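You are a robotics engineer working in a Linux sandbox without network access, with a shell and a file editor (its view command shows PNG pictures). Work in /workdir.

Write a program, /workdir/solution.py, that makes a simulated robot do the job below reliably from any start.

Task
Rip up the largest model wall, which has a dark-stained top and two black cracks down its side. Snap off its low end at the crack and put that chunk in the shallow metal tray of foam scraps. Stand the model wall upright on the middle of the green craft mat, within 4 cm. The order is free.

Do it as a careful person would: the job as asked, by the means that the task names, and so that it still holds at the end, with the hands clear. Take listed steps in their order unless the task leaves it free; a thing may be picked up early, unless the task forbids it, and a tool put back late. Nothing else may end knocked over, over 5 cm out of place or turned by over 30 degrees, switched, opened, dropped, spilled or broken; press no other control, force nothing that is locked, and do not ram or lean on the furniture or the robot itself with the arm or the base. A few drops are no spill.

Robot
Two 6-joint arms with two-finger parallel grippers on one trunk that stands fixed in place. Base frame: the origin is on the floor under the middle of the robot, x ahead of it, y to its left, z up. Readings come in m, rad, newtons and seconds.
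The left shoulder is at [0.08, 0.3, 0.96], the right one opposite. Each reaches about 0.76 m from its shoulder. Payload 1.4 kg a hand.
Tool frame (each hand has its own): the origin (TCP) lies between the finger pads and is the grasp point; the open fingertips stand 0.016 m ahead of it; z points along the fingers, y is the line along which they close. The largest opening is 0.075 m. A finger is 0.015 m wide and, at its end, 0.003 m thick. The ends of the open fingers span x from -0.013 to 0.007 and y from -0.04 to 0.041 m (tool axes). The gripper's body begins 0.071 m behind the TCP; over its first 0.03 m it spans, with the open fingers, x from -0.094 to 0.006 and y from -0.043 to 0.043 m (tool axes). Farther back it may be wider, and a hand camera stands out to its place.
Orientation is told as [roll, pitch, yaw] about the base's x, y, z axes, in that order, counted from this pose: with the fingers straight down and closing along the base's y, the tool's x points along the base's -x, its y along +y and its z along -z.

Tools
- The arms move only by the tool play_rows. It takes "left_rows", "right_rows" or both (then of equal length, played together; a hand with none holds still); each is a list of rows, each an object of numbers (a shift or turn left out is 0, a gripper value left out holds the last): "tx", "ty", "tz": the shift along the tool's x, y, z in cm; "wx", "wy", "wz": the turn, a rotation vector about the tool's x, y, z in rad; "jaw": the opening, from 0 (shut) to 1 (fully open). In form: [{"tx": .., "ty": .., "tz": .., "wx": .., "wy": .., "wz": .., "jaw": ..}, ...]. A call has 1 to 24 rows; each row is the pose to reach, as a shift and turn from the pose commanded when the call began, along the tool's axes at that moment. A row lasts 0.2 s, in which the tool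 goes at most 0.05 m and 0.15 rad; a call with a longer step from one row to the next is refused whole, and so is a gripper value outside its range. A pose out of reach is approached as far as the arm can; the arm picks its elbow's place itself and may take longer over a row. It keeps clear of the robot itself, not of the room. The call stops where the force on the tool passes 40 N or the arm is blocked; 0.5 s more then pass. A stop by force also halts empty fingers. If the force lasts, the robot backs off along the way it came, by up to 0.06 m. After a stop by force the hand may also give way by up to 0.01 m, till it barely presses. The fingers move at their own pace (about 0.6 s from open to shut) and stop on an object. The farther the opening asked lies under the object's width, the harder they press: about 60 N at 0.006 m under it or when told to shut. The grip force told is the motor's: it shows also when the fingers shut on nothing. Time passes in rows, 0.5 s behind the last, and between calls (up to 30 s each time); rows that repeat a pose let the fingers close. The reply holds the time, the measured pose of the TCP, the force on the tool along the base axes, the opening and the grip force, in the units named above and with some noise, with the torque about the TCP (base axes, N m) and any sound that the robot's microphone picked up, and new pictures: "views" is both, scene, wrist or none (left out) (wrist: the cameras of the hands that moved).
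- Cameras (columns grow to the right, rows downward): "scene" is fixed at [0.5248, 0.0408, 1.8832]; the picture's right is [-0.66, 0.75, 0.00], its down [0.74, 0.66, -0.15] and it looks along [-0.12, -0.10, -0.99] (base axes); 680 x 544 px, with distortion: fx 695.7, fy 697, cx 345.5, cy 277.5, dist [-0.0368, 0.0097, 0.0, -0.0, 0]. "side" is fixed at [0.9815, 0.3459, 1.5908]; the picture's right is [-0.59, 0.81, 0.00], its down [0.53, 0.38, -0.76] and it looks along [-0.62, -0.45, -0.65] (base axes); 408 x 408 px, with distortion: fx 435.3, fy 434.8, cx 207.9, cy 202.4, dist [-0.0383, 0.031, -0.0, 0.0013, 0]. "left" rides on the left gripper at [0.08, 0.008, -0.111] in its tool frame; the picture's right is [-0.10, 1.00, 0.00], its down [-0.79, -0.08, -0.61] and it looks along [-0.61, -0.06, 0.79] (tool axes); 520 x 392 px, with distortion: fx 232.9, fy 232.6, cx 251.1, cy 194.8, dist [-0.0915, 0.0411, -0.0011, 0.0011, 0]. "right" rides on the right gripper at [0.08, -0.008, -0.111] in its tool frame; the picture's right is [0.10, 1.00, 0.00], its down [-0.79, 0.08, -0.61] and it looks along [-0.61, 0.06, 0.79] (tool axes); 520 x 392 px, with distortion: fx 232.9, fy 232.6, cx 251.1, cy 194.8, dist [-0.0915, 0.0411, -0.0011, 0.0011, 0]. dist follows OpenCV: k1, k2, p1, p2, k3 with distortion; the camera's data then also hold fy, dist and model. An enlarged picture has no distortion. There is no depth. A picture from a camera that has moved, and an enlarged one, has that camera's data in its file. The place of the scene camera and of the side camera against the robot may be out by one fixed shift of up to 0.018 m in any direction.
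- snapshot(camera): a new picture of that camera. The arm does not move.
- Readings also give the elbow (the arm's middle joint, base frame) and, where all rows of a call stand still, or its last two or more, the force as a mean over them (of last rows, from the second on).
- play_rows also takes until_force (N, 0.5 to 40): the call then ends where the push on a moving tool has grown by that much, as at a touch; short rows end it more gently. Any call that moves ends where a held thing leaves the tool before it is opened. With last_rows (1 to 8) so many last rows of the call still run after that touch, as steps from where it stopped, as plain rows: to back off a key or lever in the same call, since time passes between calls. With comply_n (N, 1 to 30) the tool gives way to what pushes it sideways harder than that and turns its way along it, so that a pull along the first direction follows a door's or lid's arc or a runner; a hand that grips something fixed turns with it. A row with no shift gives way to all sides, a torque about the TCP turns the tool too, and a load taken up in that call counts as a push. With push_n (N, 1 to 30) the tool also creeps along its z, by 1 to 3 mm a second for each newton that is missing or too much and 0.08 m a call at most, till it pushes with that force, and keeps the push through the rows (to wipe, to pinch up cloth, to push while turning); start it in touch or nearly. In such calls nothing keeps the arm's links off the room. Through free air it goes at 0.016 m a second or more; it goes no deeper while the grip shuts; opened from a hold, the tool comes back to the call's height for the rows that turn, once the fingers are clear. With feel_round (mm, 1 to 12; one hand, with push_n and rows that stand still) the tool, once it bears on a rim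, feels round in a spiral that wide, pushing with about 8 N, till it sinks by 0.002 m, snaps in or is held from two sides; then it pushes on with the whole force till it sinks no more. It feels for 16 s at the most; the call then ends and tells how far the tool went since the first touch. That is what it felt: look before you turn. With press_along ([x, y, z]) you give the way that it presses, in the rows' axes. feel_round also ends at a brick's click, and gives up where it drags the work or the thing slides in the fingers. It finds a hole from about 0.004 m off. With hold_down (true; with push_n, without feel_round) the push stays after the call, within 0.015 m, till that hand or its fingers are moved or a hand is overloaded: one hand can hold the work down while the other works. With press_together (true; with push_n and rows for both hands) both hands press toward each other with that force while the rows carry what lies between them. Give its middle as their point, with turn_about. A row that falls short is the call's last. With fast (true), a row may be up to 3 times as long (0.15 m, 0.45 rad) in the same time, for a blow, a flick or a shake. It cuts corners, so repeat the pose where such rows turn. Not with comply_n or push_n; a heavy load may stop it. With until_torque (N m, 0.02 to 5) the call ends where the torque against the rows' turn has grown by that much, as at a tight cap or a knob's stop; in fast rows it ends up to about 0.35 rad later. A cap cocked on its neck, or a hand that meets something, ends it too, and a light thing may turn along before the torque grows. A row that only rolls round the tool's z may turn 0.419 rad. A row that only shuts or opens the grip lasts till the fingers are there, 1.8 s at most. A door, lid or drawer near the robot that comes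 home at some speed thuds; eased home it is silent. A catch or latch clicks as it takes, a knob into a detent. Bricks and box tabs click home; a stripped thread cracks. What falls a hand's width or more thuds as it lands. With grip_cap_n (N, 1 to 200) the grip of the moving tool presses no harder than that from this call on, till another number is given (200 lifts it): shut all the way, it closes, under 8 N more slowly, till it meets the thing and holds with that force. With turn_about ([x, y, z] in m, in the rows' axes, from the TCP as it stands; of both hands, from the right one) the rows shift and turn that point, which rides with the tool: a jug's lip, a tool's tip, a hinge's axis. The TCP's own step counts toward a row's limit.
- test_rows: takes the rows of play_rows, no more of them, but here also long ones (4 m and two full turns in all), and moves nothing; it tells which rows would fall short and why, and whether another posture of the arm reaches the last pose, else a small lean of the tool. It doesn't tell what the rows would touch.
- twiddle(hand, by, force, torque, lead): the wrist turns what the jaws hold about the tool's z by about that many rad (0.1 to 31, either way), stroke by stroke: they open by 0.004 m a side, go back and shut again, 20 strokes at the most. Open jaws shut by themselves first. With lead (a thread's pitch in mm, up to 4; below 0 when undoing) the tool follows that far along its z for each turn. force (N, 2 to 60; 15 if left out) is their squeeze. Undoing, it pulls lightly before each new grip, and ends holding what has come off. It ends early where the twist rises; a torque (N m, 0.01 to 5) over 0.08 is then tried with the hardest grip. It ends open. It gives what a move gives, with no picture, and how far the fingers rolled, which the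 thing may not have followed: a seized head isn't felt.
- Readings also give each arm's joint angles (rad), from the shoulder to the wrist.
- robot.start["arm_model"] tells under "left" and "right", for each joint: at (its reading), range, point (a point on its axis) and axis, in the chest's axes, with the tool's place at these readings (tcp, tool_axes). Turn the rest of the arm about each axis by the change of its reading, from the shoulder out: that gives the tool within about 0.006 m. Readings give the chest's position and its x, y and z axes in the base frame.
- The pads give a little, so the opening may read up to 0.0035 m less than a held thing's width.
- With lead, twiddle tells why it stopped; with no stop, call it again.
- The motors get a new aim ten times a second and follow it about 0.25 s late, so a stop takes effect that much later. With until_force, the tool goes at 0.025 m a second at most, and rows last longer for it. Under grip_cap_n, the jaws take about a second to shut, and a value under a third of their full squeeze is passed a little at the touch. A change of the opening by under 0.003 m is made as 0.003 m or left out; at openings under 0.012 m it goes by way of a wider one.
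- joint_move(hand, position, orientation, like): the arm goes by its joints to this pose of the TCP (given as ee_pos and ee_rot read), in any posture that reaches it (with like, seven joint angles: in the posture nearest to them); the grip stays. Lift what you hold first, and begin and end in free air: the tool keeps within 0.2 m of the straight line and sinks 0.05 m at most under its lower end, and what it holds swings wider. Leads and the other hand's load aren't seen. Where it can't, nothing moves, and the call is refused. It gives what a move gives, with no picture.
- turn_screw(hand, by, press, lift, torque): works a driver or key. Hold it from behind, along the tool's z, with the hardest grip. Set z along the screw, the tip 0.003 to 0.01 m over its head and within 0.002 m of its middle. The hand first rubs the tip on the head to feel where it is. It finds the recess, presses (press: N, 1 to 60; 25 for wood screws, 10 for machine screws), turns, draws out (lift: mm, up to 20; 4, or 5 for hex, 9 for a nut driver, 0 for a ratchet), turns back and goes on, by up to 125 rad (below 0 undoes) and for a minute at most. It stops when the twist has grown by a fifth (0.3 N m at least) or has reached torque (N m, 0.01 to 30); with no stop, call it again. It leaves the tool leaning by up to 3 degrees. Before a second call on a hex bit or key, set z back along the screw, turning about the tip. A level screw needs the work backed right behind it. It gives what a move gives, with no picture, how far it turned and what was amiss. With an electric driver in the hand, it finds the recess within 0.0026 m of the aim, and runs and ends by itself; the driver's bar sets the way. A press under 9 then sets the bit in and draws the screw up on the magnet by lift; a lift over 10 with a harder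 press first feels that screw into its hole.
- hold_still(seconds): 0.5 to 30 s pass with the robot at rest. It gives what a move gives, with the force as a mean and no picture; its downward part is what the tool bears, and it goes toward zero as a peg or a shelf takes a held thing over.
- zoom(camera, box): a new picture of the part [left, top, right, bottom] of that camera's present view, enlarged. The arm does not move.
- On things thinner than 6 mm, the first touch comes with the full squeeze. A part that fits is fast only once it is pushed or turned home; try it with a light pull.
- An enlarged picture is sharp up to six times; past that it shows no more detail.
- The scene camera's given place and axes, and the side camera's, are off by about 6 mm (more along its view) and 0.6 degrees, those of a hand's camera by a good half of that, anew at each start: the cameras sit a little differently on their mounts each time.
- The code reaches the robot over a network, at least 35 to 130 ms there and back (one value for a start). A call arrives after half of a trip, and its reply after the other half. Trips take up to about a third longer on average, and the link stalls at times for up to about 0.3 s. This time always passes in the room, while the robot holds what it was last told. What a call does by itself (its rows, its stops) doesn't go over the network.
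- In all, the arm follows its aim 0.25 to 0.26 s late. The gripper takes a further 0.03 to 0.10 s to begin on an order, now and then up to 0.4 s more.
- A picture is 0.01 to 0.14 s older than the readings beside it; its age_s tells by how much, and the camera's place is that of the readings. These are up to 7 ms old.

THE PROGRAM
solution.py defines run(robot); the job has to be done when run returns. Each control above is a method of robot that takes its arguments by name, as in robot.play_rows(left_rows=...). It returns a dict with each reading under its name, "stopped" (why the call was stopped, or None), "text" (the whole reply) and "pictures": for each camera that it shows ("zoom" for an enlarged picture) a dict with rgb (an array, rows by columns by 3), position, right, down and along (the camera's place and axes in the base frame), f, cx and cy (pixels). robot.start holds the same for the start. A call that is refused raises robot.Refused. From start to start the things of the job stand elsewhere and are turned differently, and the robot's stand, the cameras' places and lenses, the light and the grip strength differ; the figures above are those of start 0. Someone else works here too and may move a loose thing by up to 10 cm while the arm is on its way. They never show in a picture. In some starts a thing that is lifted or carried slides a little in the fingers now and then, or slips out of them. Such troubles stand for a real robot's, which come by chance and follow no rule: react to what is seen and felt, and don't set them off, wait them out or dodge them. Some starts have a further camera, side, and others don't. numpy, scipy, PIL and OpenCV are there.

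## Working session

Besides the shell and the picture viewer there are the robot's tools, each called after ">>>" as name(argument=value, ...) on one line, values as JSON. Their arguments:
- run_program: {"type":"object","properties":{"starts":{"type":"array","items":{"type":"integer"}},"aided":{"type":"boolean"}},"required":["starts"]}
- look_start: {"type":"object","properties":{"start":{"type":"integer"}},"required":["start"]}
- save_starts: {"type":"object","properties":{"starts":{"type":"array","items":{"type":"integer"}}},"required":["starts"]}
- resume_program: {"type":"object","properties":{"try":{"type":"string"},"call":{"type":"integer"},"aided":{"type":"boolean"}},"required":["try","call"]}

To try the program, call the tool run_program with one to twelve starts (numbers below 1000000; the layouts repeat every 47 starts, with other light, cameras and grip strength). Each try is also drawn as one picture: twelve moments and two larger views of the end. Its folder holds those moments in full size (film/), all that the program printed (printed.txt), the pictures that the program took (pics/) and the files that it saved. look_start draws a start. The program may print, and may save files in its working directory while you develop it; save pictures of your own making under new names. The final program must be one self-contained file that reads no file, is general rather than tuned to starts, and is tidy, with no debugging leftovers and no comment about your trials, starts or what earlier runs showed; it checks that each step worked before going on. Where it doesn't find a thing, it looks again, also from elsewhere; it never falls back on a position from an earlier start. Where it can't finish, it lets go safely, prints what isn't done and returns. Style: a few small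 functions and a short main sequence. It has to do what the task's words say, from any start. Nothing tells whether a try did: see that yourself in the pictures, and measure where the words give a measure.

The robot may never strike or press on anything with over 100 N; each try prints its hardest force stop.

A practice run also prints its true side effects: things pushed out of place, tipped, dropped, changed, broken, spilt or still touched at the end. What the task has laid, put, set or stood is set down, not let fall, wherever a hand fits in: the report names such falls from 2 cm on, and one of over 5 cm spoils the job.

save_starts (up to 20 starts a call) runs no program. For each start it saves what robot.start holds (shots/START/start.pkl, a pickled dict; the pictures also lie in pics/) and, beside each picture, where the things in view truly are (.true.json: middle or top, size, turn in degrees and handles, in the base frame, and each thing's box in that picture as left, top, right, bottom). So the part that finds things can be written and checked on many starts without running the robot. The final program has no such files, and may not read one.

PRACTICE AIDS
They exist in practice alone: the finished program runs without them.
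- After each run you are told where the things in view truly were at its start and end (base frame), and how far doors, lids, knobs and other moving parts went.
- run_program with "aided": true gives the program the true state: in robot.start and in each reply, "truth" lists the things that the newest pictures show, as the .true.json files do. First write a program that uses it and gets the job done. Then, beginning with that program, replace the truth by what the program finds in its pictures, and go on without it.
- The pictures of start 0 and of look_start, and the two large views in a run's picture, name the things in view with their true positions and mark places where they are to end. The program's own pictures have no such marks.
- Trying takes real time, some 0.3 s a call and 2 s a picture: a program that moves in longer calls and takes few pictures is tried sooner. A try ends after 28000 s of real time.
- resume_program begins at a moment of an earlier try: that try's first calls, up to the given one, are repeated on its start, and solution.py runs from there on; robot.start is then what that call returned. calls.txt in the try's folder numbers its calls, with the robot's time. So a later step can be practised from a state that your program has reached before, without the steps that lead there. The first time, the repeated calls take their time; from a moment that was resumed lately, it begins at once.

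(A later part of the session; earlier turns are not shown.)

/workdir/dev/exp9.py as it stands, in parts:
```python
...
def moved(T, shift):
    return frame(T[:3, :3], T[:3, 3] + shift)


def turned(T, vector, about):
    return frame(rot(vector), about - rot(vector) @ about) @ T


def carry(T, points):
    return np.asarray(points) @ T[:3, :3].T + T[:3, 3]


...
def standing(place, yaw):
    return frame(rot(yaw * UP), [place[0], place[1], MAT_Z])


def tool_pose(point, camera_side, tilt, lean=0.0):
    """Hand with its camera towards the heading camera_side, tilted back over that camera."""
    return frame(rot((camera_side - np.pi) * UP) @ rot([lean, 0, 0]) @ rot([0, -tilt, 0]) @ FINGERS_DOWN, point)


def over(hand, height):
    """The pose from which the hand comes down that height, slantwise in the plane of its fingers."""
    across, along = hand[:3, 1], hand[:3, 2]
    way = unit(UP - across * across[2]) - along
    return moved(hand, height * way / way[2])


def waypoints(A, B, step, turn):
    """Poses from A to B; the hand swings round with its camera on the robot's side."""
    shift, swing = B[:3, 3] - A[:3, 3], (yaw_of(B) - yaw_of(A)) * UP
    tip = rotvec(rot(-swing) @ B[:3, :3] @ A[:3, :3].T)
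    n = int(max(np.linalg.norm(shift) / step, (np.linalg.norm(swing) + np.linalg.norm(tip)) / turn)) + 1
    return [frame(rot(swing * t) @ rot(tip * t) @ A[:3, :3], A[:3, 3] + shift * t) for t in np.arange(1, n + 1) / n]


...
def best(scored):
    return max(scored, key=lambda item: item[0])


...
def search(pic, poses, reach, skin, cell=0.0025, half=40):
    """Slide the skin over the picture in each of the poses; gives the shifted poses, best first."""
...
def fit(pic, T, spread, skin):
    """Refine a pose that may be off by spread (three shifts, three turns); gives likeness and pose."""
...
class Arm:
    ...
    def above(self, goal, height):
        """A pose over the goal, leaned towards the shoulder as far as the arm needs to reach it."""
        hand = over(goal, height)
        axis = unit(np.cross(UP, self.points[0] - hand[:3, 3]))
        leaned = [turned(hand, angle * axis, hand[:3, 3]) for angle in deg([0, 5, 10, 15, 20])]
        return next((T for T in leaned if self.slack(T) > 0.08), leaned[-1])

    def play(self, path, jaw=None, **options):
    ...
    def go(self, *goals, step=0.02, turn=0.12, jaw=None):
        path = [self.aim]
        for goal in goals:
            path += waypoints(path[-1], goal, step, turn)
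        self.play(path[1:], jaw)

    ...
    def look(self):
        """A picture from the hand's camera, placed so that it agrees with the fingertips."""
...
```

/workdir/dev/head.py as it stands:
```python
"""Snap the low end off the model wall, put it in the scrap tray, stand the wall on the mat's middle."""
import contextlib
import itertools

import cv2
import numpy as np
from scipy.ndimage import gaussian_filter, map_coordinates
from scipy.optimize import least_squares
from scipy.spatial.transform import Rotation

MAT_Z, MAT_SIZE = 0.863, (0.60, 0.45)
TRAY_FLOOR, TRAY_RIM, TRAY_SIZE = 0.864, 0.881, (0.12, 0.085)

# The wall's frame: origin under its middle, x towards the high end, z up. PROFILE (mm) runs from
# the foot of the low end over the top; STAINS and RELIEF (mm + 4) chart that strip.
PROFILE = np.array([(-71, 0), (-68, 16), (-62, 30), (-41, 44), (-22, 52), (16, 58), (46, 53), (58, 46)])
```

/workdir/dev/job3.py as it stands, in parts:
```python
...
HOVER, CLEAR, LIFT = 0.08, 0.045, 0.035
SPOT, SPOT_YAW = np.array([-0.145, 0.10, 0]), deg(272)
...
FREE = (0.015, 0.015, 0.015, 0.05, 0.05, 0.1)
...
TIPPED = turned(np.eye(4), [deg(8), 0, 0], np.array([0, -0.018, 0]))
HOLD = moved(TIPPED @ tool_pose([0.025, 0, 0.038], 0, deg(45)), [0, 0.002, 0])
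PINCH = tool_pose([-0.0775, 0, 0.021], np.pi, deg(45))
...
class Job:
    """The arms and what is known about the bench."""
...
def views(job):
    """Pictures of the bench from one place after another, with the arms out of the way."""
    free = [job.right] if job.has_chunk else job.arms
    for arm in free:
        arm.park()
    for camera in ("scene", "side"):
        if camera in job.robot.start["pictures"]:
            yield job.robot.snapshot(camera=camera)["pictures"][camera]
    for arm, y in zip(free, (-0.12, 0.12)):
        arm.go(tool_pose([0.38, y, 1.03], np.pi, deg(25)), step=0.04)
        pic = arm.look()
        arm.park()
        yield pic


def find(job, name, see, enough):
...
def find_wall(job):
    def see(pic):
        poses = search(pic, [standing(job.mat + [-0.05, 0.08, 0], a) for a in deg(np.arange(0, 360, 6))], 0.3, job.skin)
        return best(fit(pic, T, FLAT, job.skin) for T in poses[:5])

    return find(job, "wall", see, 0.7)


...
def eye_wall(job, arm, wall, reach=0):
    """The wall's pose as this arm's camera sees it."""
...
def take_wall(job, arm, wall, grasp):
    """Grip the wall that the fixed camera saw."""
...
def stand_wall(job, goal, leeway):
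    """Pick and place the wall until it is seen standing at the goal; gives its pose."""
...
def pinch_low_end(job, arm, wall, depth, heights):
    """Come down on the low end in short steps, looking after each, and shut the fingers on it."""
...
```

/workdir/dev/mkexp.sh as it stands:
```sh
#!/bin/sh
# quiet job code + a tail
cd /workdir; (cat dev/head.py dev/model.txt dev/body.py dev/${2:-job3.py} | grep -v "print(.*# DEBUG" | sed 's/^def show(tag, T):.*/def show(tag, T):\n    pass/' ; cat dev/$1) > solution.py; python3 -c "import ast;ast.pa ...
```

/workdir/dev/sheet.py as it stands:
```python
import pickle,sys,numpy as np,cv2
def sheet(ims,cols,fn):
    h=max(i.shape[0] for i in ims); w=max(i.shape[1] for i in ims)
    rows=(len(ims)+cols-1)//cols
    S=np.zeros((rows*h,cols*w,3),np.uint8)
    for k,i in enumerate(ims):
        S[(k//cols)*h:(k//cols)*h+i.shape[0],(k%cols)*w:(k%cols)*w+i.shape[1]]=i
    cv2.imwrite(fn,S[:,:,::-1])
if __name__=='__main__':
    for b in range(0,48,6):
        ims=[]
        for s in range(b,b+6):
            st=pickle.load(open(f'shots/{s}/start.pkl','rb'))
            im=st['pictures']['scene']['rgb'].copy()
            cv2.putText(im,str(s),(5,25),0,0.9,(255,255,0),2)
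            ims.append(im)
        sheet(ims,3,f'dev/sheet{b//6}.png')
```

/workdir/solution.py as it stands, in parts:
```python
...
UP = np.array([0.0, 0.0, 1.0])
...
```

>>> run_program(starts=[7,0,1], aided=true)

```text
start 7: the program crashed; ended at 13 s after 10 calls; force stops 0; side effects: none; picture: runs/042_start7/film.png
truly, at the start (base frame, m): cracked wall end middle [0.607, -0.113, 0.88], turned -168.0 degrees; scrap tray middle [0.585, 0.242, 0.871], turned 6.0 degrees; model wall middle [0.544, -0.125, 0.895], turned -168.0 degrees; middle of the craft mat top [0.662, -0.154, 0.863], turned 90.0 degrees; dryer heat switch middle [0.581, -0.324, 0.902], slid to 0.01 (shut 0.0, open 0.02); red paint brush middle [0.459, -0.132, 0.867], turned 91.0 degrees; black paint bottle middle [0.5, 0.35, 0.909], turned 65.0 degrees; lid middle [0.5, 0.35, 0.953], turned 65.0 degrees; white paint bottle middle [0.508, 0.408, 0.909], turned 77.0 degrees; lid middle [0.508, 0.408, 0.953], turned 77.0 degrees; foam offcut middle [0.549, 0.248, 0.869], turned -84.0 degrees; grey paint bottle middle [0.5, 0.466, 0.909], turned 89.0 degrees; hair dryer middle [0.637, -0.369, 0.9], turned 6.0 degrees; lid middle [0.5, 0.466, 0.953], turned 89.0 degrees; foam offcut middle [0.557, 0.219, 0.869], turned -84.0 degrees; umber paint bottle middle [0.508, 0.524, 0.909], turned 101.0 degrees
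truly, at the end (base frame, m): cracked wall end middle [0.607, -0.113, 0.88], turned -168.0 degrees; scrap tray middle [0.585, 0.242, 0.871], turned 6.0 degrees; model wall middle [0.544, -0.125, 0.895], turned -168.0 degrees; middle of the craft mat top [0.662, -0.154, 0.863], turned 90.0 degrees; red paint brush middle [0.459, -0.132, 0.867], turned 91.0 degrees; craft mat middle [0.662, -0.154, 0.861], turned 90.0 degrees; square palette middle [0.598, 0.012, 0.864], turned 90.0 degrees; dryer heat switch middle [0.581, -0.324, 0.902], slid to 0.01 (shut 0.0, open 0.02); lid middle [0.5, 0.35, 0.953], turned 65.0 degrees; lid middle [0.508, 0.408, 0.953], turned 77.0 degrees; lid middle [0.5, 0.466, 0.953], turned 89.0 degrees; long palette middle [0.543, 0.084, 0.864], turned 90.0 degrees; black paint bottle middle [0.5, 0.35, 0.909], turned 65.0 degrees; white paint bottle middle [0.508, 0.408, 0.909], turned 77.0 degrees; grey paint bottle middle [0.5, 0.466, 0.909], turned 89.0 degrees; rinse tin middle [0.678, 0.065, 0.901], turned 90.0 degrees
truly, parts that move: dryer heat switch slides from 0 (shut) to 20 (open) mm: 10 at the start, 10 to 10 on the way, 10 at the end; dryer speed switch slides from 0 (shut) to 20 (open) mm: 0 at the start, 0 to 0 on the way, 0 at the end
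Traceback (most recent call last):
  File "solution.py", line 725, in run
    wall = stand_wall(job, standing(job.mat + SPOT, SPOT_YAW), deg(12))
  File "solution.py", line 578, in stand_wall
    take_wall(job, arm, wall, grasp)
    ~~~~~~~~~^^^^^^^^^^^^^^^^^^^^^^^
  File "solution.py", line 520, in take_wall
    seen = eye_wall(job, arm, moved(wall, arm.offset), 0.05)
  File "solution.py", line 499, in eye_wall
    check(score > 0.6, "the wall is not where it was")
    ~~~~~^^^^^^^^^^^^^^^^^^^^^^^^^^^^^^^^^^^^^^^^^^^^^
  File "solution.py", line 59, in check
    raise Mishap(trouble)
<run_path>.Mishap: the wall is not where it was

start 0: the program crashed; ended at 68 s after 46 calls; force stops 0; side effects: wall is still touched; picture: runs/042_start0/film.png
truly, at the start (base frame, m): cracked wall end middle [0.461, -0.107, 0.881], turned -20.0 degrees; scrap tray middle [0.518, 0.143, 0.871], turned 83.0 degrees; model wall middle [0.521, -0.131, 0.896], turned -20.0 degrees; middle of the craft mat top [0.612, -0.254, 0.863], turned 90.0 degrees; red paint brush middle [0.409, -0.232, 0.867], turned 91.0 degrees; black paint bottle middle [0.45, 0.25, 0.909], turned 65.0 degrees; white paint bottle middle [0.458, 0.308, 0.909], turned 77.0 degrees; grey paint bottle middle [0.45, 0.366, 0.909], turned 89.0 degrees; lid middle [0.45, 0.25, 0.953], turned 65.0 degrees; lid middle [0.458, 0.308, 0.953], turned 77.0 degrees; lid middle [0.45, 0.366, 0.953], turned 89.0 degrees; umber paint bottle middle [0.458, 0.424, 0.909], turned 101.0 degrees; lid middle [0.458, 0.424, 0.953], turned 101.0 degrees; ochre paint bottle middle [0.45, 0.482, 0.909], turned 113.0 degrees; lid middle [0.45, 0.482, 0.953], turned 113.0 degrees; foam offcut middle [0.534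, 0.181, 0.869], turned -7.0 degrees
truly, at the end (base frame, m): cracked wall end middle [0.464, -0.082, 0.881], turned -89.0 degrees; scrap tray middle [0.518, 0.143, 0.871], turned 83.0 degrees; model wall middle [0.465, -0.145, 0.902], turned -89.0 degrees; middle of the craft mat top [0.612, -0.254, 0.863], turned 90.0 degrees; square palette middle [0.548, -0.089, 0.864], turned 90.0 degrees; long palette middle [0.493, -0.016, 0.864], turned 90.0 degrees; red paint brush middle [0.409, -0.232, 0.867], turned 91.0 degrees; lid middle [0.45, 0.366, 0.953], turned 89.0 degrees; lid middle [0.458, 0.308, 0.953], turned 77.0 degrees; rinse tin middle [0.628, -0.035, 0.901], turned 90.0 degrees; lid middle [0.458, 0.424, 0.953], turned 101.0 degrees; grey paint bottle middle [0.45, 0.366, 0.909], turned 89.0 degrees; lid middle [0.45, 0.25, 0.953], turned 65.0 degrees; white paint bottle middle [0.458, 0.308, 0.909], turned 77.0 degrees; craft mat middle [0.612, -0.254, 0.861], turned 90.0 degrees; umber paint bottle middle [0.458, 0.424, 0.909], turned 101.0 degrees
truly, parts that move: dryer heat switch slides from 0 (shut) to 20 (open) mm: 10 at the start, 10 to 10 on the way, 10 at the end; dryer speed switch slides from 0 (shut) to 20 (open) mm: 0 at the start, 0 to 0 on the way, 0 at the end
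held 66 0.0 0 0 0.863 Fz 1.1 lag 5
up 66 0.0 5 5 0.878 Fz -3.5 lag -10
tip 66 0.0 9 9 0.883 Fz -2.5 lag 1
1 66 0.0 9 9 0.863 Fz 5.5 lag 9
2 66 0.0 8 9 0.863 Fz 9.9 lag 18
3 66 1.0 8 9 0.863 Fz 12.3 lag 28
Traceback (most recent call last):
  File "solution.py", line 736, in run
    arm.go(moved(tipped, -(0.02 + 0.01 * k) * UP), step=0.003)
    ~~~~~~^^^^^^^^^^^^^^^^^^^^^^^^^^^^^^^^^^^^^^^^^^^^^^^^^^^^
  File "solution.py", line 379, in go
    self.play(path[1:], jaw)
    ~~~~~~~~~^^^^^^^^^^^^^^^
  File "solution.py", line 373, in play
    check(lag < 0.03 or options, f"the {self.side} arm does not get where it is sent")
    ~~~~~^^^^^^^^^^^^^^^^^^^^^^^^^^^^^^^^^^^^^^^^^^^^^^^^^^^^^^^^^^^^^^^^^^^^^^^^^^^^^
  File "solution.py", line 59, in check
    raise Mishap(trouble)
<run_path>.Mishap: the right arm does not get where it is sent

start 1: the program crashed; ended at 64 s after 45 calls; force stops 0; side effects: wall is still touched; picture: runs/042_start1/film.png
truly, at the start (base frame, m): cracked wall end middle [0.592, -0.066, 0.88], turned -105.0 degrees; scrap tray middle [0.488, 0.176, 0.871], turned 7.0 degrees; model wall middle [0.575, -0.128, 0.895], turned -105.0 degrees; middle of the craft mat top [0.612, -0.204, 0.863], turned 90.0 degrees; red paint brush middle [0.409, -0.182, 0.867], turned 91.0 degrees; black paint bottle middle [0.45, 0.3, 0.909], turned 65.0 degrees; lid middle [0.45, 0.3, 0.953], turned 65.0 degrees; white paint bottle middle [0.458, 0.358, 0.909], turned 77.0 degrees; lid middle [0.458, 0.358, 0.953], turned 77.0 degrees; grey paint bottle middle [0.45, 0.416, 0.909], turned 89.0 degrees; foam offcut middle [0.452, 0.181, 0.869], turned -82.0 degrees; dryer speed switch middle [0.537, -0.426, 0.91], slid to 0.0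 (shut 0.0, open 0.02); lid middle [0.45, 0.416, 0.953], turned 89.0 degrees; foam offcut middle [0.461, 0.153, 0.869], turned -83.0 degrees; umber paint bottle middle [0.458, 0.474, 0.909], turned 101.0 degrees; craft mat middle [0.612, -0.204, 0.861], turned 90.0 degrees
truly, at the end (base frame, m): cracked wall end middle [0.469, -0.039, 0.881], turned -90.0 degrees; scrap tray middle [0.488, 0.176, 0.871], turned 7.0 degrees; model wall middle [0.468, -0.099, 0.907], turned -90.0 degrees; middle of the craft mat top [0.612, -0.204, 0.863], turned 90.0 degrees; square palette middle [0.547, -0.038, 0.864], turned 90.0 degrees; long palette middle [0.493, 0.034, 0.864], turned 90.0 degrees; red paint brush middle [0.409, -0.182, 0.867], turned 91.0 degrees; lid middle [0.458, 0.358, 0.953], turned 77.0 degrees; lid middle [0.45, 0.3, 0.953], turned 65.0 degrees; lid middle [0.45, 0.416, 0.953], turned 89.0 degrees; rinse tin middle [0.628, 0.015, 0.901], turned 90.0 degrees; craft mat middle [0.612, -0.204, 0.861], turned 90.0 degrees; white paint bottle middle [0.458, 0.358, 0.909], turned 77.0 degrees; black paint bottle middle [0.45, 0.3, 0.909], turned 65.0 degrees; grey paint bottle middle [0.45, 0.416, 0.909], turned 89.0 degrees; lid middle [0.458, 0.474, 0.953], turned 101.0 degrees
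truly, parts that move: dryer speed switch slides from 0 (shut) to 20 (open) mm: 0 at the start, 0 to 0 on the way, 0 at the end; dryer heat switch slides from 0 (shut) to 20 (open) mm: 10 at the start, 10 to 10 on the way, 10 at the end
held 66 0.0 0 0 0.863 Fz 1.5 lag 0
up 66 0.0 2 2 0.876 Fz -2.3 lag -15
tip 66 0.0 14 14 0.882 Fz 0.9 lag -4
1 65 0.0 14 15 0.863 Fz 4.2 lag 3
2 66 0.0 14 14 0.863 Fz 7.1 lag 13
3 66 0.0 13 14 0.863 Fz 11.6 lag 22
Traceback (most recent call last):
  File "solution.py", line 736, in run
    arm.go(moved(tipped, -(0.02 + 0.01 * k) * UP), step=0.003)
    ~~~~~~^^^^^^^^^^^^^^^^^^^^^^^^^^^^^^^^^^^^^^^^^^^^^^^^^^^^
  File "solution.py", line 379, in go
    self.play(path[1:], jaw)
    ~~~~~~~~~^^^^^^^^^^^^^^^
  File "solution.py", line 373, in play
    check(lag < 0.03 or options, f"the {self.side} arm does not get where it is sent")
    ~~~~~^^^^^^^^^^^^^^^^^^^^^^^^^^^^^^^^^^^^^^^^^^^^^^^^^^^^^^^^^^^^^^^^^^^^^^^^^^^^^
  File "solution.py", line 59, in check
    raise Mishap(trouble)
<run_path>.Mishap: the right arm does not get where it is sent
```

```bash
cd /workdir && tail -12 runs/042_start1/calls.txt | cut -c1-150; tail -3 runs/042_start0/calls.txt | cut -c1-150
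cat > dev/rb.py <<'E'
import numpy as np, cv2
from scipy.spatial.transform import Rotation
deg=np.radians; inv=np.linalg.inv; UP=np.array([0,0,1.])
def rot(v): return cv2.Rodrigues(np.array(v,float))[0]
def frame(R,p):
    T=np.eye(4); T[:3,:3],T[:3,3]=R,p; return T
DOWN=np.diag([-1.,1,-1])
def pose(r,s): return frame(Rotation.from_euler('xyz',r[s+'_ee_rot']).as_matrix()@DOWN,r[s+'_ee_pos'])
class H:
    def __init__(s,robot,side): s.robot,s.side,s.r=robot,side,robot.start; s.aim=pose(s.r,side)
    def mv(s,v=(0,0,0),w=(0,0,0),c=None,step=3,**kw):
        """base frame, mm and degrees"""
        c=s.aim[:3,3] if c is None else np.array(c); R=rot(deg(np.array(w,float)))
        G=frame(R,c-R@c+np.array(v)/1e3)@s.aim
        D=inv(s.aim)@G; w=Rotation.from_matrix(D[:3,:3]).as_rotvec(); t=D[:3,3]
        n=min(24,int(max(np.linalg.norm(w)/(step*.012),np.linalg.norm(t)*1e3/step))+1)
        s.r=s.robot.play_rows(**{s.side+'_rows':[dict(zip(("tx","ty","tz","wx","wy","wz"),(np.r_[100*t,w]*k/n).tolist())) for k in range(1,n+1)]},**kw); s.aim=G
        if s.r['stopped']: s.aim=pose(s.r,s.side); print(s.r['stopped'][:60])
    def grip(s,j): s.r=s.robot.play_rows(**{s.side+'_rows':[{'jaw':j}]}); return s.r[s.side+'_gripper_width']
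    def tr(s,tag):
        for cam in (s.side,'scene'):
            t={t['name']:t for t in s.robot.snapshot(camera=cam)['truth']}; a,b=t.get('model wall'),t.get('cracked wall end')
            if a and b: break
        else: print(tag,'unseen'); return False
        d=np.linalg.norm(np.array(b['centre'])-a['centre'])*1e3
        snd=[l for l in s.r['text'].splitlines() if 'ound' in l or 'heard' in l]
        print(tag,'%.0f'%d,int(b['yaw']-a['yaw']),a['tilt'],b['tilt'],b['foot_top_z'][0],np.round(s.r[s.side+'_force']).astype(int).tolist(),np.round(s.r[s.side+'_moment'],1).tolist(),*snd)
        return abs(a['tilt']-b['tilt'])>3
E
cat dev/rb.py - > solution.py <<'E'
def run(robot):
    h=H(robot,'right')
    for k in range(9):
        h.mv((0,0,-10))
        if h.tr(k) or h.r['right_force'][2]>34: break
    h.mv((0,0,10*k+70),step=8); h.tr('up')
E
```

```text
34 52.6 s snapshot
35 54.1 s play_rows
36 54.2 s snapshot
37 56.0 s play_rows
38 56.1 s snapshot
39 58.9 s play_rows
40 59.0 s snapshot
41 60.5 s play_rows
42 60.6 s snapshot
43 62.0 s play_rows
44 62.1 s snapshot
45 63.5 s play_rows
44 66.0 s play_rows
45 66.2 s snapshot
46 67.6 s play_rows
```

>>> resume_program(try="042_start1", call=45, aided=true)

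```text
start 1: the program ran to its end; ended at 80 s after 18 calls; force stops 0; side effects: wall is still touched; picture: runs/043_start1/film.png
truly, at the start (base frame, m): cracked wall end middle [0.592, -0.066, 0.88], turned -105.0 degrees; scrap tray middle [0.488, 0.176, 0.871], turned 7.0 degrees; model wall middle [0.575, -0.128, 0.895], turned -105.0 degrees; middle of the craft mat top [0.612, -0.204, 0.863], turned 90.0 degrees; red paint brush middle [0.409, -0.182, 0.867], turned 91.0 degrees; black paint bottle middle [0.45, 0.3, 0.909], turned 65.0 degrees; lid middle [0.45, 0.3, 0.953], turned 65.0 degrees; white paint bottle middle [0.458, 0.358, 0.909], turned 77.0 degrees; lid middle [0.458, 0.358, 0.953], turned 77.0 degrees; grey paint bottle middle [0.45, 0.416, 0.909], turned 89.0 degrees; foam offcut middle [0.452, 0.181, 0.869], turned -82.0 degrees; dryer speed switch middle [0.537, -0.426, 0.91], slid to 0.0 (shut 0.0, open 0.02); lid middle [0.45, 0.416, 0.953], turned 89.0 degrees; foam offcut middle [0.461, 0.153, 0.869], turned -83.0 degrees; umber paint bottle middle [0.458, 0.474, 0.909], turned 101.0 degrees; craft mat middle [0.612, -0.204, 0.861], turned 90.0 degrees
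truly, at the end (base frame, m): cracked wall end middle [0.468, -0.038, 0.906], turned -87.0 degrees; scrap tray middle [0.488, 0.176, 0.871], turned 7.0 degrees; model wall middle [0.471, -0.101, 0.926], turned -88.0 degrees; middle of the craft mat top [0.612, -0.203, 0.863], turned 90.0 degrees; square palette middle [0.547, -0.038, 0.864], turned 90.0 degrees; long palette middle [0.493, 0.034, 0.864], turned 90.0 degrees; red paint brush middle [0.409, -0.181, 0.867], turned 91.0 degrees; foam offcut middle [0.43, 0.082, 0.861], turned 140.0 degrees; lid middle [0.458, 0.358, 0.953], turned 77.0 degrees; lid middle [0.45, 0.3, 0.953], turned 65.0 degrees; lid middle [0.45, 0.416, 0.953], turned 89.0 degrees; rinse tin middle [0.629, 0.015, 0.901], turned 90.0 degrees; white paint bottle middle [0.458, 0.358, 0.909], turned 77.0 degrees; black paint bottle middle [0.45, 0.3, 0.909], turned 65.0 degrees; grey paint bottle middle [0.45, 0.416, 0.909], turned 89.0 degrees; craft mat middle [0.612, -0.203, 0.861], turned 90.0 degrees
truly, parts that move: dryer speed switch slides from 0 (shut) to 20 (open) mm: 0 at the start, 0 to 0 on the way, 0 at the end
0 66 0 11 12 0.863 [2, -3, 18] [0.0, 0.4, 0.2]
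1 66 0 10 11 0.863 [-1, -4, 19] [0.0, 0.4, 0.2]
2 66 1 8 9 0.863 [-3, -6, 23] [0.1, 0.5, 0.3]
3 66 1 5 5 0.863 [-4, -6, 24] [0.1, 0.5, 0.2]
4 66 1 2 2 0.864 [-4, -8, 29] [-0.0, 0.6, 0.3]
5 66 2 2 2 0.864 [-5, -7, 32] [-0.1, 0.6, 0.3]
6 66 1 1 1 0.864 [-6, -8, 33] [-0.1, 0.7, 0.3]
7 66 1 1 1 0.864 [-8, -10, 36] [-0.1, 0.7, 0.3]
up 66 1 5 5 0.888 [-8, -3, -2] [0.1, 0.0, 0.0]
```

```bash
cd /workdir && ls runs | tr '\n' ' '; for r in 021* 022* 023* 026* 027* 029* 030* 031*; do for d in runs/$r; do echo "== $d"; tail -n 16 $d/printed.txt | cut -c1-170; done; done 2>/dev/null | head -150
```

```text
004_start1 004_start4 005_start21 006_start1 006_start11 006_start17 006_start26 006_start3 006_start40 007_start17 008_start1 009_start0 009_start1 009_start11 009_start22 010_start0 010_start1 011_start1 011_start11 011_start17 011_start7 012_start7 013_start7 014_start7 015_start7 016_start11 017_start11 018_start7 019_start7 020_start7 021_start7 022_start7 023_start11 024_start0 024_start1 024_start17 024_start2 024_start22 024_start5 024_start54 025_start0 026_start0 027_start0 028_start7 029_start0 030_start7 031_start0 032_start0 033_start0 034_start0 035_start7 036_start7 037_start7 038_start0 039_start0 040_start0 041_start0 042_start0 042_start1 042_start7 043_start1 == runs/021_start7
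86 [-86.1  -0.4  20.3] 0.0364 [([0.499, -0.046, 0.896], -88.0, 1), ([0.497, 0.018, 0.881], -88.0, 0)]
92open [-91.3   0.1  20.8] 0.0522 [([0.499, -0.046, 0.896], -88.0, 1), ([0.497, 0.018, 0.881], -88.0, 1)]
92 [-93.6   3.3  21.4] 0.0 [([0.496, -0.047, 0.895], -87.0, 0), ([0.494, 0.017, 0.88], -87.0, 0)]
== runs/022_start7
open [-80.0, 0.0, 21.0] 0.0526 [-1.0, -1.0, -0.0] [-0.03, 0.03, 0.06] ([-64.0, 1.0, -15.0], 0.0, 0, 0)
front [-100.0, 12.0, 29.0] 0.0 [-1.0, 0.0, -1.0] [0.06, 0.02, 0.01] ([-64.0, 1.0, -15.0], 0.0, 0, 0)
push [-90.0, 11.0, 32.0] 0.0 [-0.0, 2.0, 0.0] [-0.04, 0.03, -0.06] ([-64.0, 1.0, -15.0], 0.0, 0, 0)
push [-84.0, 10.0, 34.0] 0.0 [-1.0, -2.0, -1.0] [0.06, -0.02, -0.07] ([-64.0, 0.0, -15.0], 0.0, 0, 0)
push [-82.0, 10.0, 35.0] 0.0 [-4.0, -3.0, -0.0] [-0.02, -0.05, -0.06] ([-64.0, 0.0, -15.0], 0.0, 0, 0)
push [-81.0, 9.0, 35.0] 0.0 [-5.0, -4.0, -1.0] [0.08, -0.06, -0.09] ([-64.0, 1.0, -15.0], 0.0, 0, 0)
push [-80.0, 9.0, 36.0] 0.0 [-6.0, -4.0, -1.0] [0.05, -0.02, -0.11] ([-64.0, -1.0, -15.0], 0.0, 0, 0)
push [-79.0, 9.0, 36.0] 0.0 [-8.0, -4.0, 0.0] [0.01, -0.04, -0.06] ([-65.0, 0.0, -15.0], 0.0, 0, 0)
push [-78.8   8.5  36.4] 0.0 [([0.502, -0.056, 0.895], -89.0, 0), ([0.501, 0.009, 0.88], -89.0, 0)]
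back [-102.0, 1.0, 29.0] 0.0 [0.0, 6.0, 0.0] [-0.07, 0.01, -0.04] ([-64.0, 0.0, -15.0], 0.0, 0, 0)
== runs/023_start11
open [-76.0, 0.0, 22.0] 0.0561 [-2.0, -2.0, -1.0] [0.03, 0.02, 0.04] ([-65.0, 0.0, -14.0], 3.0, 6, 6)
start [-76.   0.  22.] 0.0561 [([0.469, -0.103, 0.897], -90.0, 6), ([0.469, -0.038, 0.883], -87.0, 6)]
-66 [-65.0, -2.0, 23.0] 0.0363 [-1.0, 2.0, 0.0] [0.17, 0.06, -0.59] ([-65.0, 1.0, -12.0], 1.0, 7, 5)
  open [-71.0, -0.0, 22.0] 0.0522 [-1.0, -2.0, -0.0] [0.06, 0.04, 0.04] ([-64.0, 1.0, -14.0], 1.0, 6, 6)
-70 [-69.0, -2.0, 23.0] 0.0363 [0.0, 3.0, -1.0] [0.16, 0.01, -0.7] ([-65.0, 1.0, -13.0], 2.0, 6, 6)
-74 [-75.0, -1.0, 21.0] 0.0363 [0.0, 2.0, -1.0] [0.36, -0.08, -0.35] ([-65.0, 1.0, -13.0], 3.0, 6, 6)
78 [-77.5   0.2  22. ] 0.0363 [([0.47, -0.102, 0.897], -90.0, 6), ([0.471, -0.037, 0.885], -92.0, 4)]
-78 [-77.0, -3.0, 22.0] 0.0363 [1.0, 3.0, -1.0] [-0.05, -0.06, -0.23] ([-65.0, 1.0, -13.0], 3.0, 6, 4)
-82 [-82.0, -3.0, 23.0] 0.036 [1.0, 3.0, -1.0] [-0.04, 0.07, -0.35] ([-66.0, 0.0, -14.0], 6.0, 6, 6)
  open [-86.0, 0.0, 21.0] 0.0528 [-1.0, -1.0, -0.0] [-0.02, 0.02, -0.03] ([-64.0, 2.0, -14.0], 1.0, 7, 7)
86 [-85.4  -0.3  21. ] 0.0357 [([0.469, -0.1, 0.897], -89.0, 7), ([0.471, -0.036, 0.884], -91.0, 4)]
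-86 [-85.0, -3.0, 22.0] 0.0357 [0.0, 2.0, 0.0] [-0.0, -0.01, -0.22] ([-65.0, 3.0, -13.0], 3.0, 7, 4)
-90 [-90.0, -4.0, 22.0] 0.0 [-1.0, -1.0, 0.0] [-0.03, -0.01, 0.02] ([-64.0, 2.0, -13.0], 0.0, 7, 7)
-93 [-92.0, -0.0, 22.0] 0.0 [-1.0, -1.0, 0.0] [-0.02, 0.03, 0.03] ([-64.0, 1.0, -14.0], 1.0, 7, 7)
== runs/026_start0
Traceback (most recent call last):
  File "solution.py", line 58, in run
    tr(robot,'right','now')
    ~~^^^^^^^^^^^^^^^^^^^^^
  File "solution.py", line 56, in tr
    print(tag,(rot([0,0,deg(a['yaw'])]).T@(np.array(b['centre'])-a['centre'])*1e3).round(1).tolist(),a['yaw'],b['yaw'],a['tilt'],b['tilt'],a['foot_top_z'],b['foot_top_z']
                                                                                                                                                                          
KeyError: 'left_force'
== runs/027_start0
now [-62.1, 0.2, -21.0] -87.0 -87.0 5 5 [0.867, 0.942] [0.866, 0.902] [1.6, -1.7, 1.1] [0.4654, -0.1566, 0.9241]
[0, 0, 0.04] [-63.1, 0.3, -20.0] -87.0 -87.0 5 5 [0.904, 0.979] [0.903, 0.939] [-8.3, 6.6, -3.7] [0.4661, -0.1558, 0.9605]
[0, 0, -0.04] [-63.1, 0.3, -20.0] -87.0 -87.0 5 5 [0.867, 0.942] [0.866, 0.901] [0.1, -0.8, 2.1] [0.4663, -0.1565, 0.9233]
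[0, 0, -0.015] [-63.1, 0.3, -19.0] -87.0 -87.0 4 5 [0.863, 0.936] [0.863, 0.898] [4.6, -2.5, 6.3] [0.4669, -0.1579, 0.918]
[0.02, 0, 0] [-63.1, 0.3, -19.0] -87.0 -85.0 5 5 [0.863, 0.938] [0.863, 0.899] [-8.0, 5.6, 0.2] [0.4858, -0.1599, 0.9187]
[-0.04, 0, 0] [-62.0, 1.2, -21.0] -88.0 -85.0 8 8 [0.863, 0.943] [0.863, 0.901] [7.4, -5.0, 3.4] [0.4635, -0.1608, 0.9224]
[0, 0, 0.04] [-63.1, 0.3, -18.0] -87.0 -85.0 3 4 [0.889, 0.961] [0.889, 0.925] [-11.1, 8.8, -2.9] [0.4512, -0.1561, 0.9433]
== runs/029_start0
now [-65, 2, -15] -20.0 0.0 4 4 0.863 0.863 [-1.2, 0.7, 0.5] 0.0749
grip [-64, 0, -16] -21.0 0.0 1 1 0.864 0.864 [-1.6, 2.1, -0.4] 0.036
ht_finger_force: 0.0
right_joint angles: [-0.276, -0.295, 0.0, 1.881, 1.138, 1.463, -0.246]
right_elbow: [0.0049, -0.2851, 1.2129]
left joints allow a turn about the tool's z of: [2.269, -1.745]
chest position: [0.0002, -0.0001, 0.9602]
chest axes: [[1.0, 0.0, 0.0], [0.0, 1.0, 0.0], [0.0, 0.0, 1.0]]
[0, 0, 25] [-64, -2, -20] -21.0 0.0 4 4 0.865 0.864 [9.6, -9.9, -0.9] 0.036
[0, 0, -25] [-65, 0, -17] -21.0 0.0 2 0 0.863 0.863 [2.1, -2.6, 2.9] 0.036
[0, 0, -15] [-67, 0, -17] -21.0 0.0 2 0 0.863 0.863 [2.5, -3.3, 5.0] 0.036
[0, -20, 0] [-71, 9, -18] -20.0 -1.0 3 0 0.863 0.863 [-5.0, 8.8, 1.8] 0.036
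[0, 30, 0] [-72, 8, -19] -22.0 1.0 4 0 0.863 0.863 [3.4, -7.2, 2.1] 0.036
[0, 0, 40] [-64, -2, -18] -21.0 -1.0 3 0 0.863 0.863 [1.1, -0.4, -2.8] 0.036
== runs/030_start7
0.0364
pinched [-85.0, -2.0, 19.0] 0.0364 [-1.0, 2.0, 1.0] [-0.03, -0.04, 0.06] ([-65.0, 1.0, -16.0], -1.0, 0, 0)
alone [-65, 0, -16] 0.0 0 0 0.882 0.882 [-4.5, -0.8, -2.2] lag 3
== runs/031_start0
now [-65, 2, -15] -20.0 0.0 4 4 0.863 0.863 [-1.2, 0.7, 0.5] 0.0749
grip [-64, 0, -16] -21.0 0.0 2 2 0.863 0.863 [-2.3, 2.8, -0.5] 0.0367
grip [-64, 0, -16] -21.0 0.0 2 2 0.863 0.863 [-2.8, 1.9, 0.3] 0.036
55.7
[0, 0, 25] [-63, 0, -20] -21.0 0.0 5 5 0.864 0.863 [3.9, -5.3, -0.6] 0.036
[0, 0, -25] [-65, 1, -18] -22.0 0.0 3 0 0.863 0.863 [2.0, -1.8, 3.9] 0.036
[0, 0, -15] [-68, 2, -17] -21.0 -1.0 2 0 0.863 0.863 [-0.7, -0.7, 4.6] 0.036
[0, -20, 0] [-73, 10, -18] -20.0 -2.0 3 0 0.863 0.863 [-5.1, 8.6, 3.3] 0.036
[0, 30, 0] [-72, 8, -19] -22.0 0.0 3 0 0.863 0.863 [4.0, -7.5, 3.2] 0.036
[0, 0, 60] [-67, -3, -40] -21.0 -1.0 3 0 0.885 0.863 [-2.0, 2.6, -4.1] 0.036
```

```bash
cd /workdir && cp dev/job3.py dev/job4.py && python3 - <<'E'
p='dev/job4.py'; s=open(p).read()
s=s.replace('''    pic = arm.look()
    if reach:
        wall = search(pic, [wall @ frame(rot(a * UP), 0) for a in (0, -0.1, 0.1)], reach, job.skin)[0]
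    score, wall = fit(pic, wall, FREE, job.skin)
''','''    pic, guesses = arm.look(), [wall]
    if reach:
        guesses = [search(pic, [moved(wall, dz * UP) @ frame(rot(a * UP), 0) for a in (0, -0.1, 0.1)], reach, job.skin)[0]
                   for dz in (0, -0.018, 0.018)]
    score, wall = best(fit(pic, guess, FREE, job.skin) for guess in guesses)
''')
open(p,'w').write(s)
E
cat > dev/exp10_tail.py <<'E'


def tr(job, arm, tag):
    t = {t['name']: t for t in job.robot.snapshot(camera=arm.side)['truth']}
    a, b = t.get('model wall'), t.get('cracked wall end')
    if not (a and b):
        t = {t['name']: t for t in job.robot.snapshot(camera='scene')['truth']}
        a, b = t.get('model wall'), t.get('cracked wall end')
    if not (a and b): print(tag, 'unseen'); return False
    d = np.linalg.norm(np.array(b['centre']) - a['centre']) * 1e3
    print(tag, '%.0f' % d, int(b['yaw'] - a['yaw']), a['tilt'], b['tilt'], 'Fz', job.readings[arm.side + '_force'][2], 'Mz', job.readings[arm.side + '_moment'][2], end=' | ')
    return abs(a['tilt'] - b['tilt']) > 3


def push(arm, goal, step=0.003):
    arm.play(waypoints(arm.aim, goal, step, 0.05), views='none')


def run(robot):
    job = Job(robot)
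    job.mat = find(job, "mat", see_mat, 0.25)[:3, 3]
    for arm in job.arms:
        arm.look()
    wall = stand_wall(job, standing(job.mat + SPOT, SPOT_YAW), deg(12))
    arm, left = job.right, job.left
    take_wall(job, arm, wall, tool_pose([-0.022, 0, 0.027], 0, deg(45)))
    base = arm.aim
    arm.go(moved(base, 0.03 * UP), step=0.01)
    tipped = turned(arm.aim, -deg(14) * wall[:3, 1], arm.aim[:3, 3])
    arm.go(tipped, turn=0.05)
    tr(job, arm, 'tip')
    push(arm, moved(tipped, -0.09 * UP), 0.005)
    tr(job, arm, 'pressed')
    push(arm, moved(base, 0.03 * UP), 0.008)
    tr(job, arm, 'lifted')
    arm.go(base)
    arm.grip(0.8)
    arm.go(over(base, 0.04))
    wall = find_wall(job)
    take_wall(job, job.right, wall, HOLD)
    wall = wall @ TIPPED
    left.go(*(left.above(moved(wall @ PINCH, left.offset), height) for height in (0.11, HOVER)), step=0.04)
    seen = eye_wall(job, left, moved(wall, left.offset), 0.05)
    seen = pinch_low_end(job, left, seen, 0, (0.055, 0.03, 0.015, 0, 0, 0, 0))
    print()
    tr(job, left, 'pinched')
    start = left.aim
    for angle in deg([5, 10, 15]):
        left.go(turned(start, angle * UP, carry(seen, [-0.059, -0.018, 0.02])), turn=0.05)
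        tr(job, left, round(np.degrees(angle)))
E
sh dev/mkexp.sh exp10_tail.py job4.py
```

```text
(no output)
```

>>> run_program(starts=[7,1], aided=true)

```text
start 7: the program crashed; ended at 80 s after 51 calls; force stops 0; side effects: none; picture: runs/044_start7/film.png
truly, at the start (base frame, m): cracked wall end middle [0.607, -0.113, 0.88], turned -168.0 degrees; scrap tray middle [0.585, 0.242, 0.871], turned 6.0 degrees; model wall middle [0.544, -0.125, 0.895], turned -168.0 degrees; middle of the craft mat top [0.662, -0.154, 0.863], turned 90.0 degrees; dryer heat switch middle [0.581, -0.324, 0.902], slid to 0.01 (shut 0.0, open 0.02); red paint brush middle [0.459, -0.132, 0.867], turned 91.0 degrees; black paint bottle middle [0.5, 0.35, 0.909], turned 65.0 degrees; lid middle [0.5, 0.35, 0.953], turned 65.0 degrees; white paint bottle middle [0.508, 0.408, 0.909], turned 77.0 degrees; lid middle [0.508, 0.408, 0.953], turned 77.0 degrees; foam offcut middle [0.549, 0.248, 0.869], turned -84.0 degrees; grey paint bottle middle [0.5, 0.466, 0.909], turned 89.0 degrees; hair dryer middle [0.637, -0.369, 0.9], turned 6.0 degrees; lid middle [0.5, 0.466, 0.953], turned 89.0 degrees; foam offcut middle [0.557, 0.219, 0.869], turned -84.0 degrees; umber paint bottle middle [0.508, 0.524, 0.909], turned 101.0 degrees
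truly, at the end (base frame, m): cracked wall end middle [0.491, 0.025, 0.881], turned -88.0 degrees; scrap tray middle [0.585, 0.242, 0.871], turned 6.0 degrees; model wall middle [0.493, -0.04, 0.895], turned -87.0 degrees; middle of the craft mat top [0.662, -0.154, 0.863], turned 90.0 degrees; lid middle [0.5, 0.35, 0.953], turned 65.0 degrees; lid middle [0.508, 0.408, 0.953], turned 77.0 degrees; lid middle [0.5, 0.466, 0.953], turned 89.0 degrees; black paint bottle middle [0.5, 0.35, 0.909], turned 65.0 degrees; white paint bottle middle [0.508, 0.408, 0.909], turned 77.0 degrees; grey paint bottle middle [0.5, 0.466, 0.909], turned 89.0 degrees; lid middle [0.508, 0.524, 0.953], turned 101.0 degrees; umber paint bottle middle [0.508, 0.524, 0.909], turned 101.0 degrees; lid middle [0.5, 0.582, 0.953], turned 113.0 degrees; foam offcut middle [0.549, 0.248, 0.869], turned -84.0 degrees; ochre paint bottle middle [0.5, 0.582, 0.909], turned 113.0 degrees; dryer speed switch middle [0.587, -0.376, 0.91], slid to 0.0 (shut 0.0, open 0.02)
truly, parts that move: dryer heat switch slides from 0 (shut) to 20 (open) mm: 10 at the start, 10 to 10 on the way, 10 at the end; dryer speed switch slides from 0 (shut) to 20 (open) mm: 0 at the start, 0 to 0 on the way, 0 at the end
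tip 66 0 7 7 Fz 1.5 Mz -0.01 | pressed 66 -1 2 2 Fz 20.9 Mz -0.08 | lifted 66 -1 7 7 Fz 3.6 Mz 0.05 | Traceback (most recent call last):
  File "<frozen runpy>", line 203, in _run_module_as_main
  File "<frozen runpy>", line 88, in _run_code
  File "solution.py", line 745, in run
    wall = find_wall(job)
  File "solution.py", line 484, in find_wall
    return find(job, "wall", see, 0.7)
  File "solution.py", line 471, in find
    for pic in views(job):
               ~~~~~^^^^^
  File "solution.py", line 459, in views
    arm.park()
    ~~~~~~~~^^
  File "solution.py", line 408, in park
    self.go(goal, step=0.04, jaw=1)
    ~~~~~~~^^^^^^^^^^^^^^^^^^^^^^^^
  File "solution.py", line 379, in go
    self.play(path[1:], jaw)
    ~~~~~~~~~^^^^^^^^^^^^^^^
  File "solution.py", line 373, in play
    check(lag < 0.03 or options, f"the {self.side} arm does not get where it is sent")
    ~~~~~^^^^^^^^^^^^^^^^^^^^^^^^^^^^^^^^^^^^^^^^^^^^^^^^^^^^^^^^^^^^^^^^^^^^^^^^^^^^^
  File "solution.py", line 59, in check
    raise Mishap(trouble)
<run_path>.Mishap: the right arm does not get where it is sent

start 1: the program crashed; ended at 90 s after 57 calls; force stops 0; side effects: wall is still touched; picture: runs/044_start1/film.png
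truly, at the start (base frame, m): cracked wall end middle [0.592, -0.066, 0.88], turned -105.0 degrees; scrap tray middle [0.488, 0.176, 0.871], turned 7.0 degrees; model wall middle [0.575, -0.128, 0.895], turned -105.0 degrees; middle of the craft mat top [0.612, -0.204, 0.863], turned 90.0 degrees; red paint brush middle [0.409, -0.182, 0.867], turned 91.0 degrees; black paint bottle middle [0.45, 0.3, 0.909], turned 65.0 degrees; lid middle [0.45, 0.3, 0.953], turned 65.0 degrees; white paint bottle middle [0.458, 0.358, 0.909], turned 77.0 degrees; lid middle [0.458, 0.358, 0.953], turned 77.0 degrees; grey paint bottle middle [0.45, 0.416, 0.909], turned 89.0 degrees; foam offcut middle [0.452, 0.181, 0.869], turned -82.0 degrees; dryer speed switch middle [0.537, -0.426, 0.91], slid to 0.0 (shut 0.0, open 0.02); lid middle [0.45, 0.416, 0.953], turned 89.0 degrees; foam offcut middle [0.461, 0.153, 0.869], turned -83.0 degrees; umber paint bottle middle [0.458, 0.474, 0.909], turned 101.0 degrees; craft mat middle [0.612, -0.204, 0.861], turned 90.0 degrees
truly, at the end (base frame, m): cracked wall end middle [0.48, -0.035, 0.88], turned -85.0 degrees; scrap tray middle [0.488, 0.176, 0.871], turned 7.0 degrees; model wall middle [0.468, -0.101, 0.898], turned -89.0 degrees; middle of the craft mat top [0.612, -0.203, 0.863], turned 90.0 degrees; long palette middle [0.493, 0.034, 0.864], turned 90.0 degrees; red paint brush middle [0.409, -0.182, 0.867], turned 91.0 degrees; square palette middle [0.547, -0.038, 0.864], turned 90.0 degrees; rinse tin middle [0.628, 0.015, 0.901], turned 90.0 degrees; craft mat middle [0.612, -0.203, 0.861], turned 90.0 degrees; foam offcut middle [0.461, 0.153, 0.869], turned -83.0 degrees; foam offcut middle [0.529, 0.17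, 0.869], turned -83.0 degrees; foam offcut middle [0.452, 0.181, 0.869], turned -82.0 degrees; dryer heat switch middle [0.531, -0.374, 0.902], slid to 0.01 (shut 0.0, open 0.02); blue mop brush middle [0.736, -0.16, 0.868], turned 94.0 degrees; dryer speed switch middle [0.537, -0.426, 0.91], slid to 0.0 (shut 0.0, open 0.02); lid middle [0.45, 0.3, 0.953], turned 65.0 degrees
truly, parts that move: dryer speed switch slides from 0 (shut) to 20 (open) mm: 0 at the start, 0 to 0 on the way, 0 at the end; dryer heat switch slides from 0 (shut) to 20 (open) mm: 10 at the start, 10 to 10 on the way, 10 at the end
tip 67 0 14 14 Fz -1.2 Mz 0.06 | pressed 66 1 8 9 Fz 23.2 Mz 0.28 | lifted 66 1 2 2 Fz -2.8 Mz -0.01 | Traceback (most recent call last):
  File "<frozen runpy>", line 203, in _run_module_as_main
  File "<frozen runpy>", line 88, in _run_code
  File "solution.py", line 750, in run
    seen = pinch_low_end(job, left, seen, 0, (0.055, 0.03, 0.015, 0, 0, 0, 0))
  File "solution.py", line 593, in pinch_low_end
    wall = eye_wall(job, arm, wall)
  File "solution.py", line 500, in eye_wall
    check(score > 0.6, "the wall is not where it was")
    ~~~~~^^^^^^^^^^^^^^^^^^^^^^^^^^^^^^^^^^^^^^^^^^^^^
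  File "solution.py", line 59, in check
    raise Mishap(trouble)
<run_path>.Mishap: the wall is not where it was
```

```bash
cd /workdir && ls runs/044_start1/pics | tr '\n' ' '; ls runs/044_start1/film; cat dev/show.py; tail -22 runs/044_start1/calls.txt | tr '\n' ';'
```

```text
000_left.json 000_left.png 000_right.json 000_right.png 000_scene.json 000_scene.png 000_side.json 000_side.png 006_scene.json 006_scene.png 007_right.json 007_right.png 008_left.json 008_left.png 009_scene.json 009_scene.png 011_right.json 011_right.png 016_scene.json 016_scene.png 018_right.json 018_right.png 021_right.json 021_right.png 032_scene.json 032_scene.png 034_right.json 034_right.png 037_right.json 037_right.png 044_right.json 044_right.png 047_right.json 047_right.png 049_right.json 049_right.png 057_scene.json 057_scene.png 059_right.json 059_right.png 062_right.json 062_right.png 067_left.json 067_left.png 070_left.json 070_left.png 00_0s.png
01_7s.png
02_8s.png
03_18s.png
04_25s.png
05_41s.png
06_41s.png
07_53s.png
08_65s.png
09_72s.png
10_77s.png
11_90s.png
import sys; sys.path.insert(0,'/workdir/dev')
from sheet import sheet
import cv2,glob
cols=int(sys.argv[1]); H=int(sys.argv[2])
fs=sys.argv[3:]
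ims=[]
for f in fs:
    i=cv2.imread(f)[:,:,::-1]
    i=cv2.resize(i,None,fx=H/i.shape[0],fy=H/i.shape[0],interpolation=cv2.INTER_AREA if H<i.shape[0] else cv2.INTER_CUBIC)
    cv2.putText(i,f.split('/')[-1][:-4],(4,16),0,0.55,(255,255,0),1)
    ims.append(i)
sheet(ims,cols,'/workdir/dev/tmp.png')
36 55.5 s snapshot;37 59.7 s play_rows;38 59.8 s snapshot;39 62.9 s play_rows;40 63.0 s snapshot;41 64.0 s play_rows;42 65.1 s play_rows;43 66.3 s play_rows;44 68.1 s play_rows;45 72.1 s play_rows;46 72.2 s snapshot;47 77.1 s play_rows;48 77.3 s snapshot;49 78.5 s play_rows;50 78.6 s snapshot;51 80.3 s play_rows;52 82.0 s play_rows;53 86.5 s play_rows;54 86.6 s snapshot;55 88.9 s play_rows;56 89.8 s play_rows;57 89.9 s snapshot;
```

```bash
cd /workdir/runs/044_start1/pics && python3 ../../../dev/show.py 4 300 044_right.png 047_right.png 049_right.png 057_scene.png 059_right.png 062_right.png 067_left.png 070_left.png
```

```text
(no output)
```

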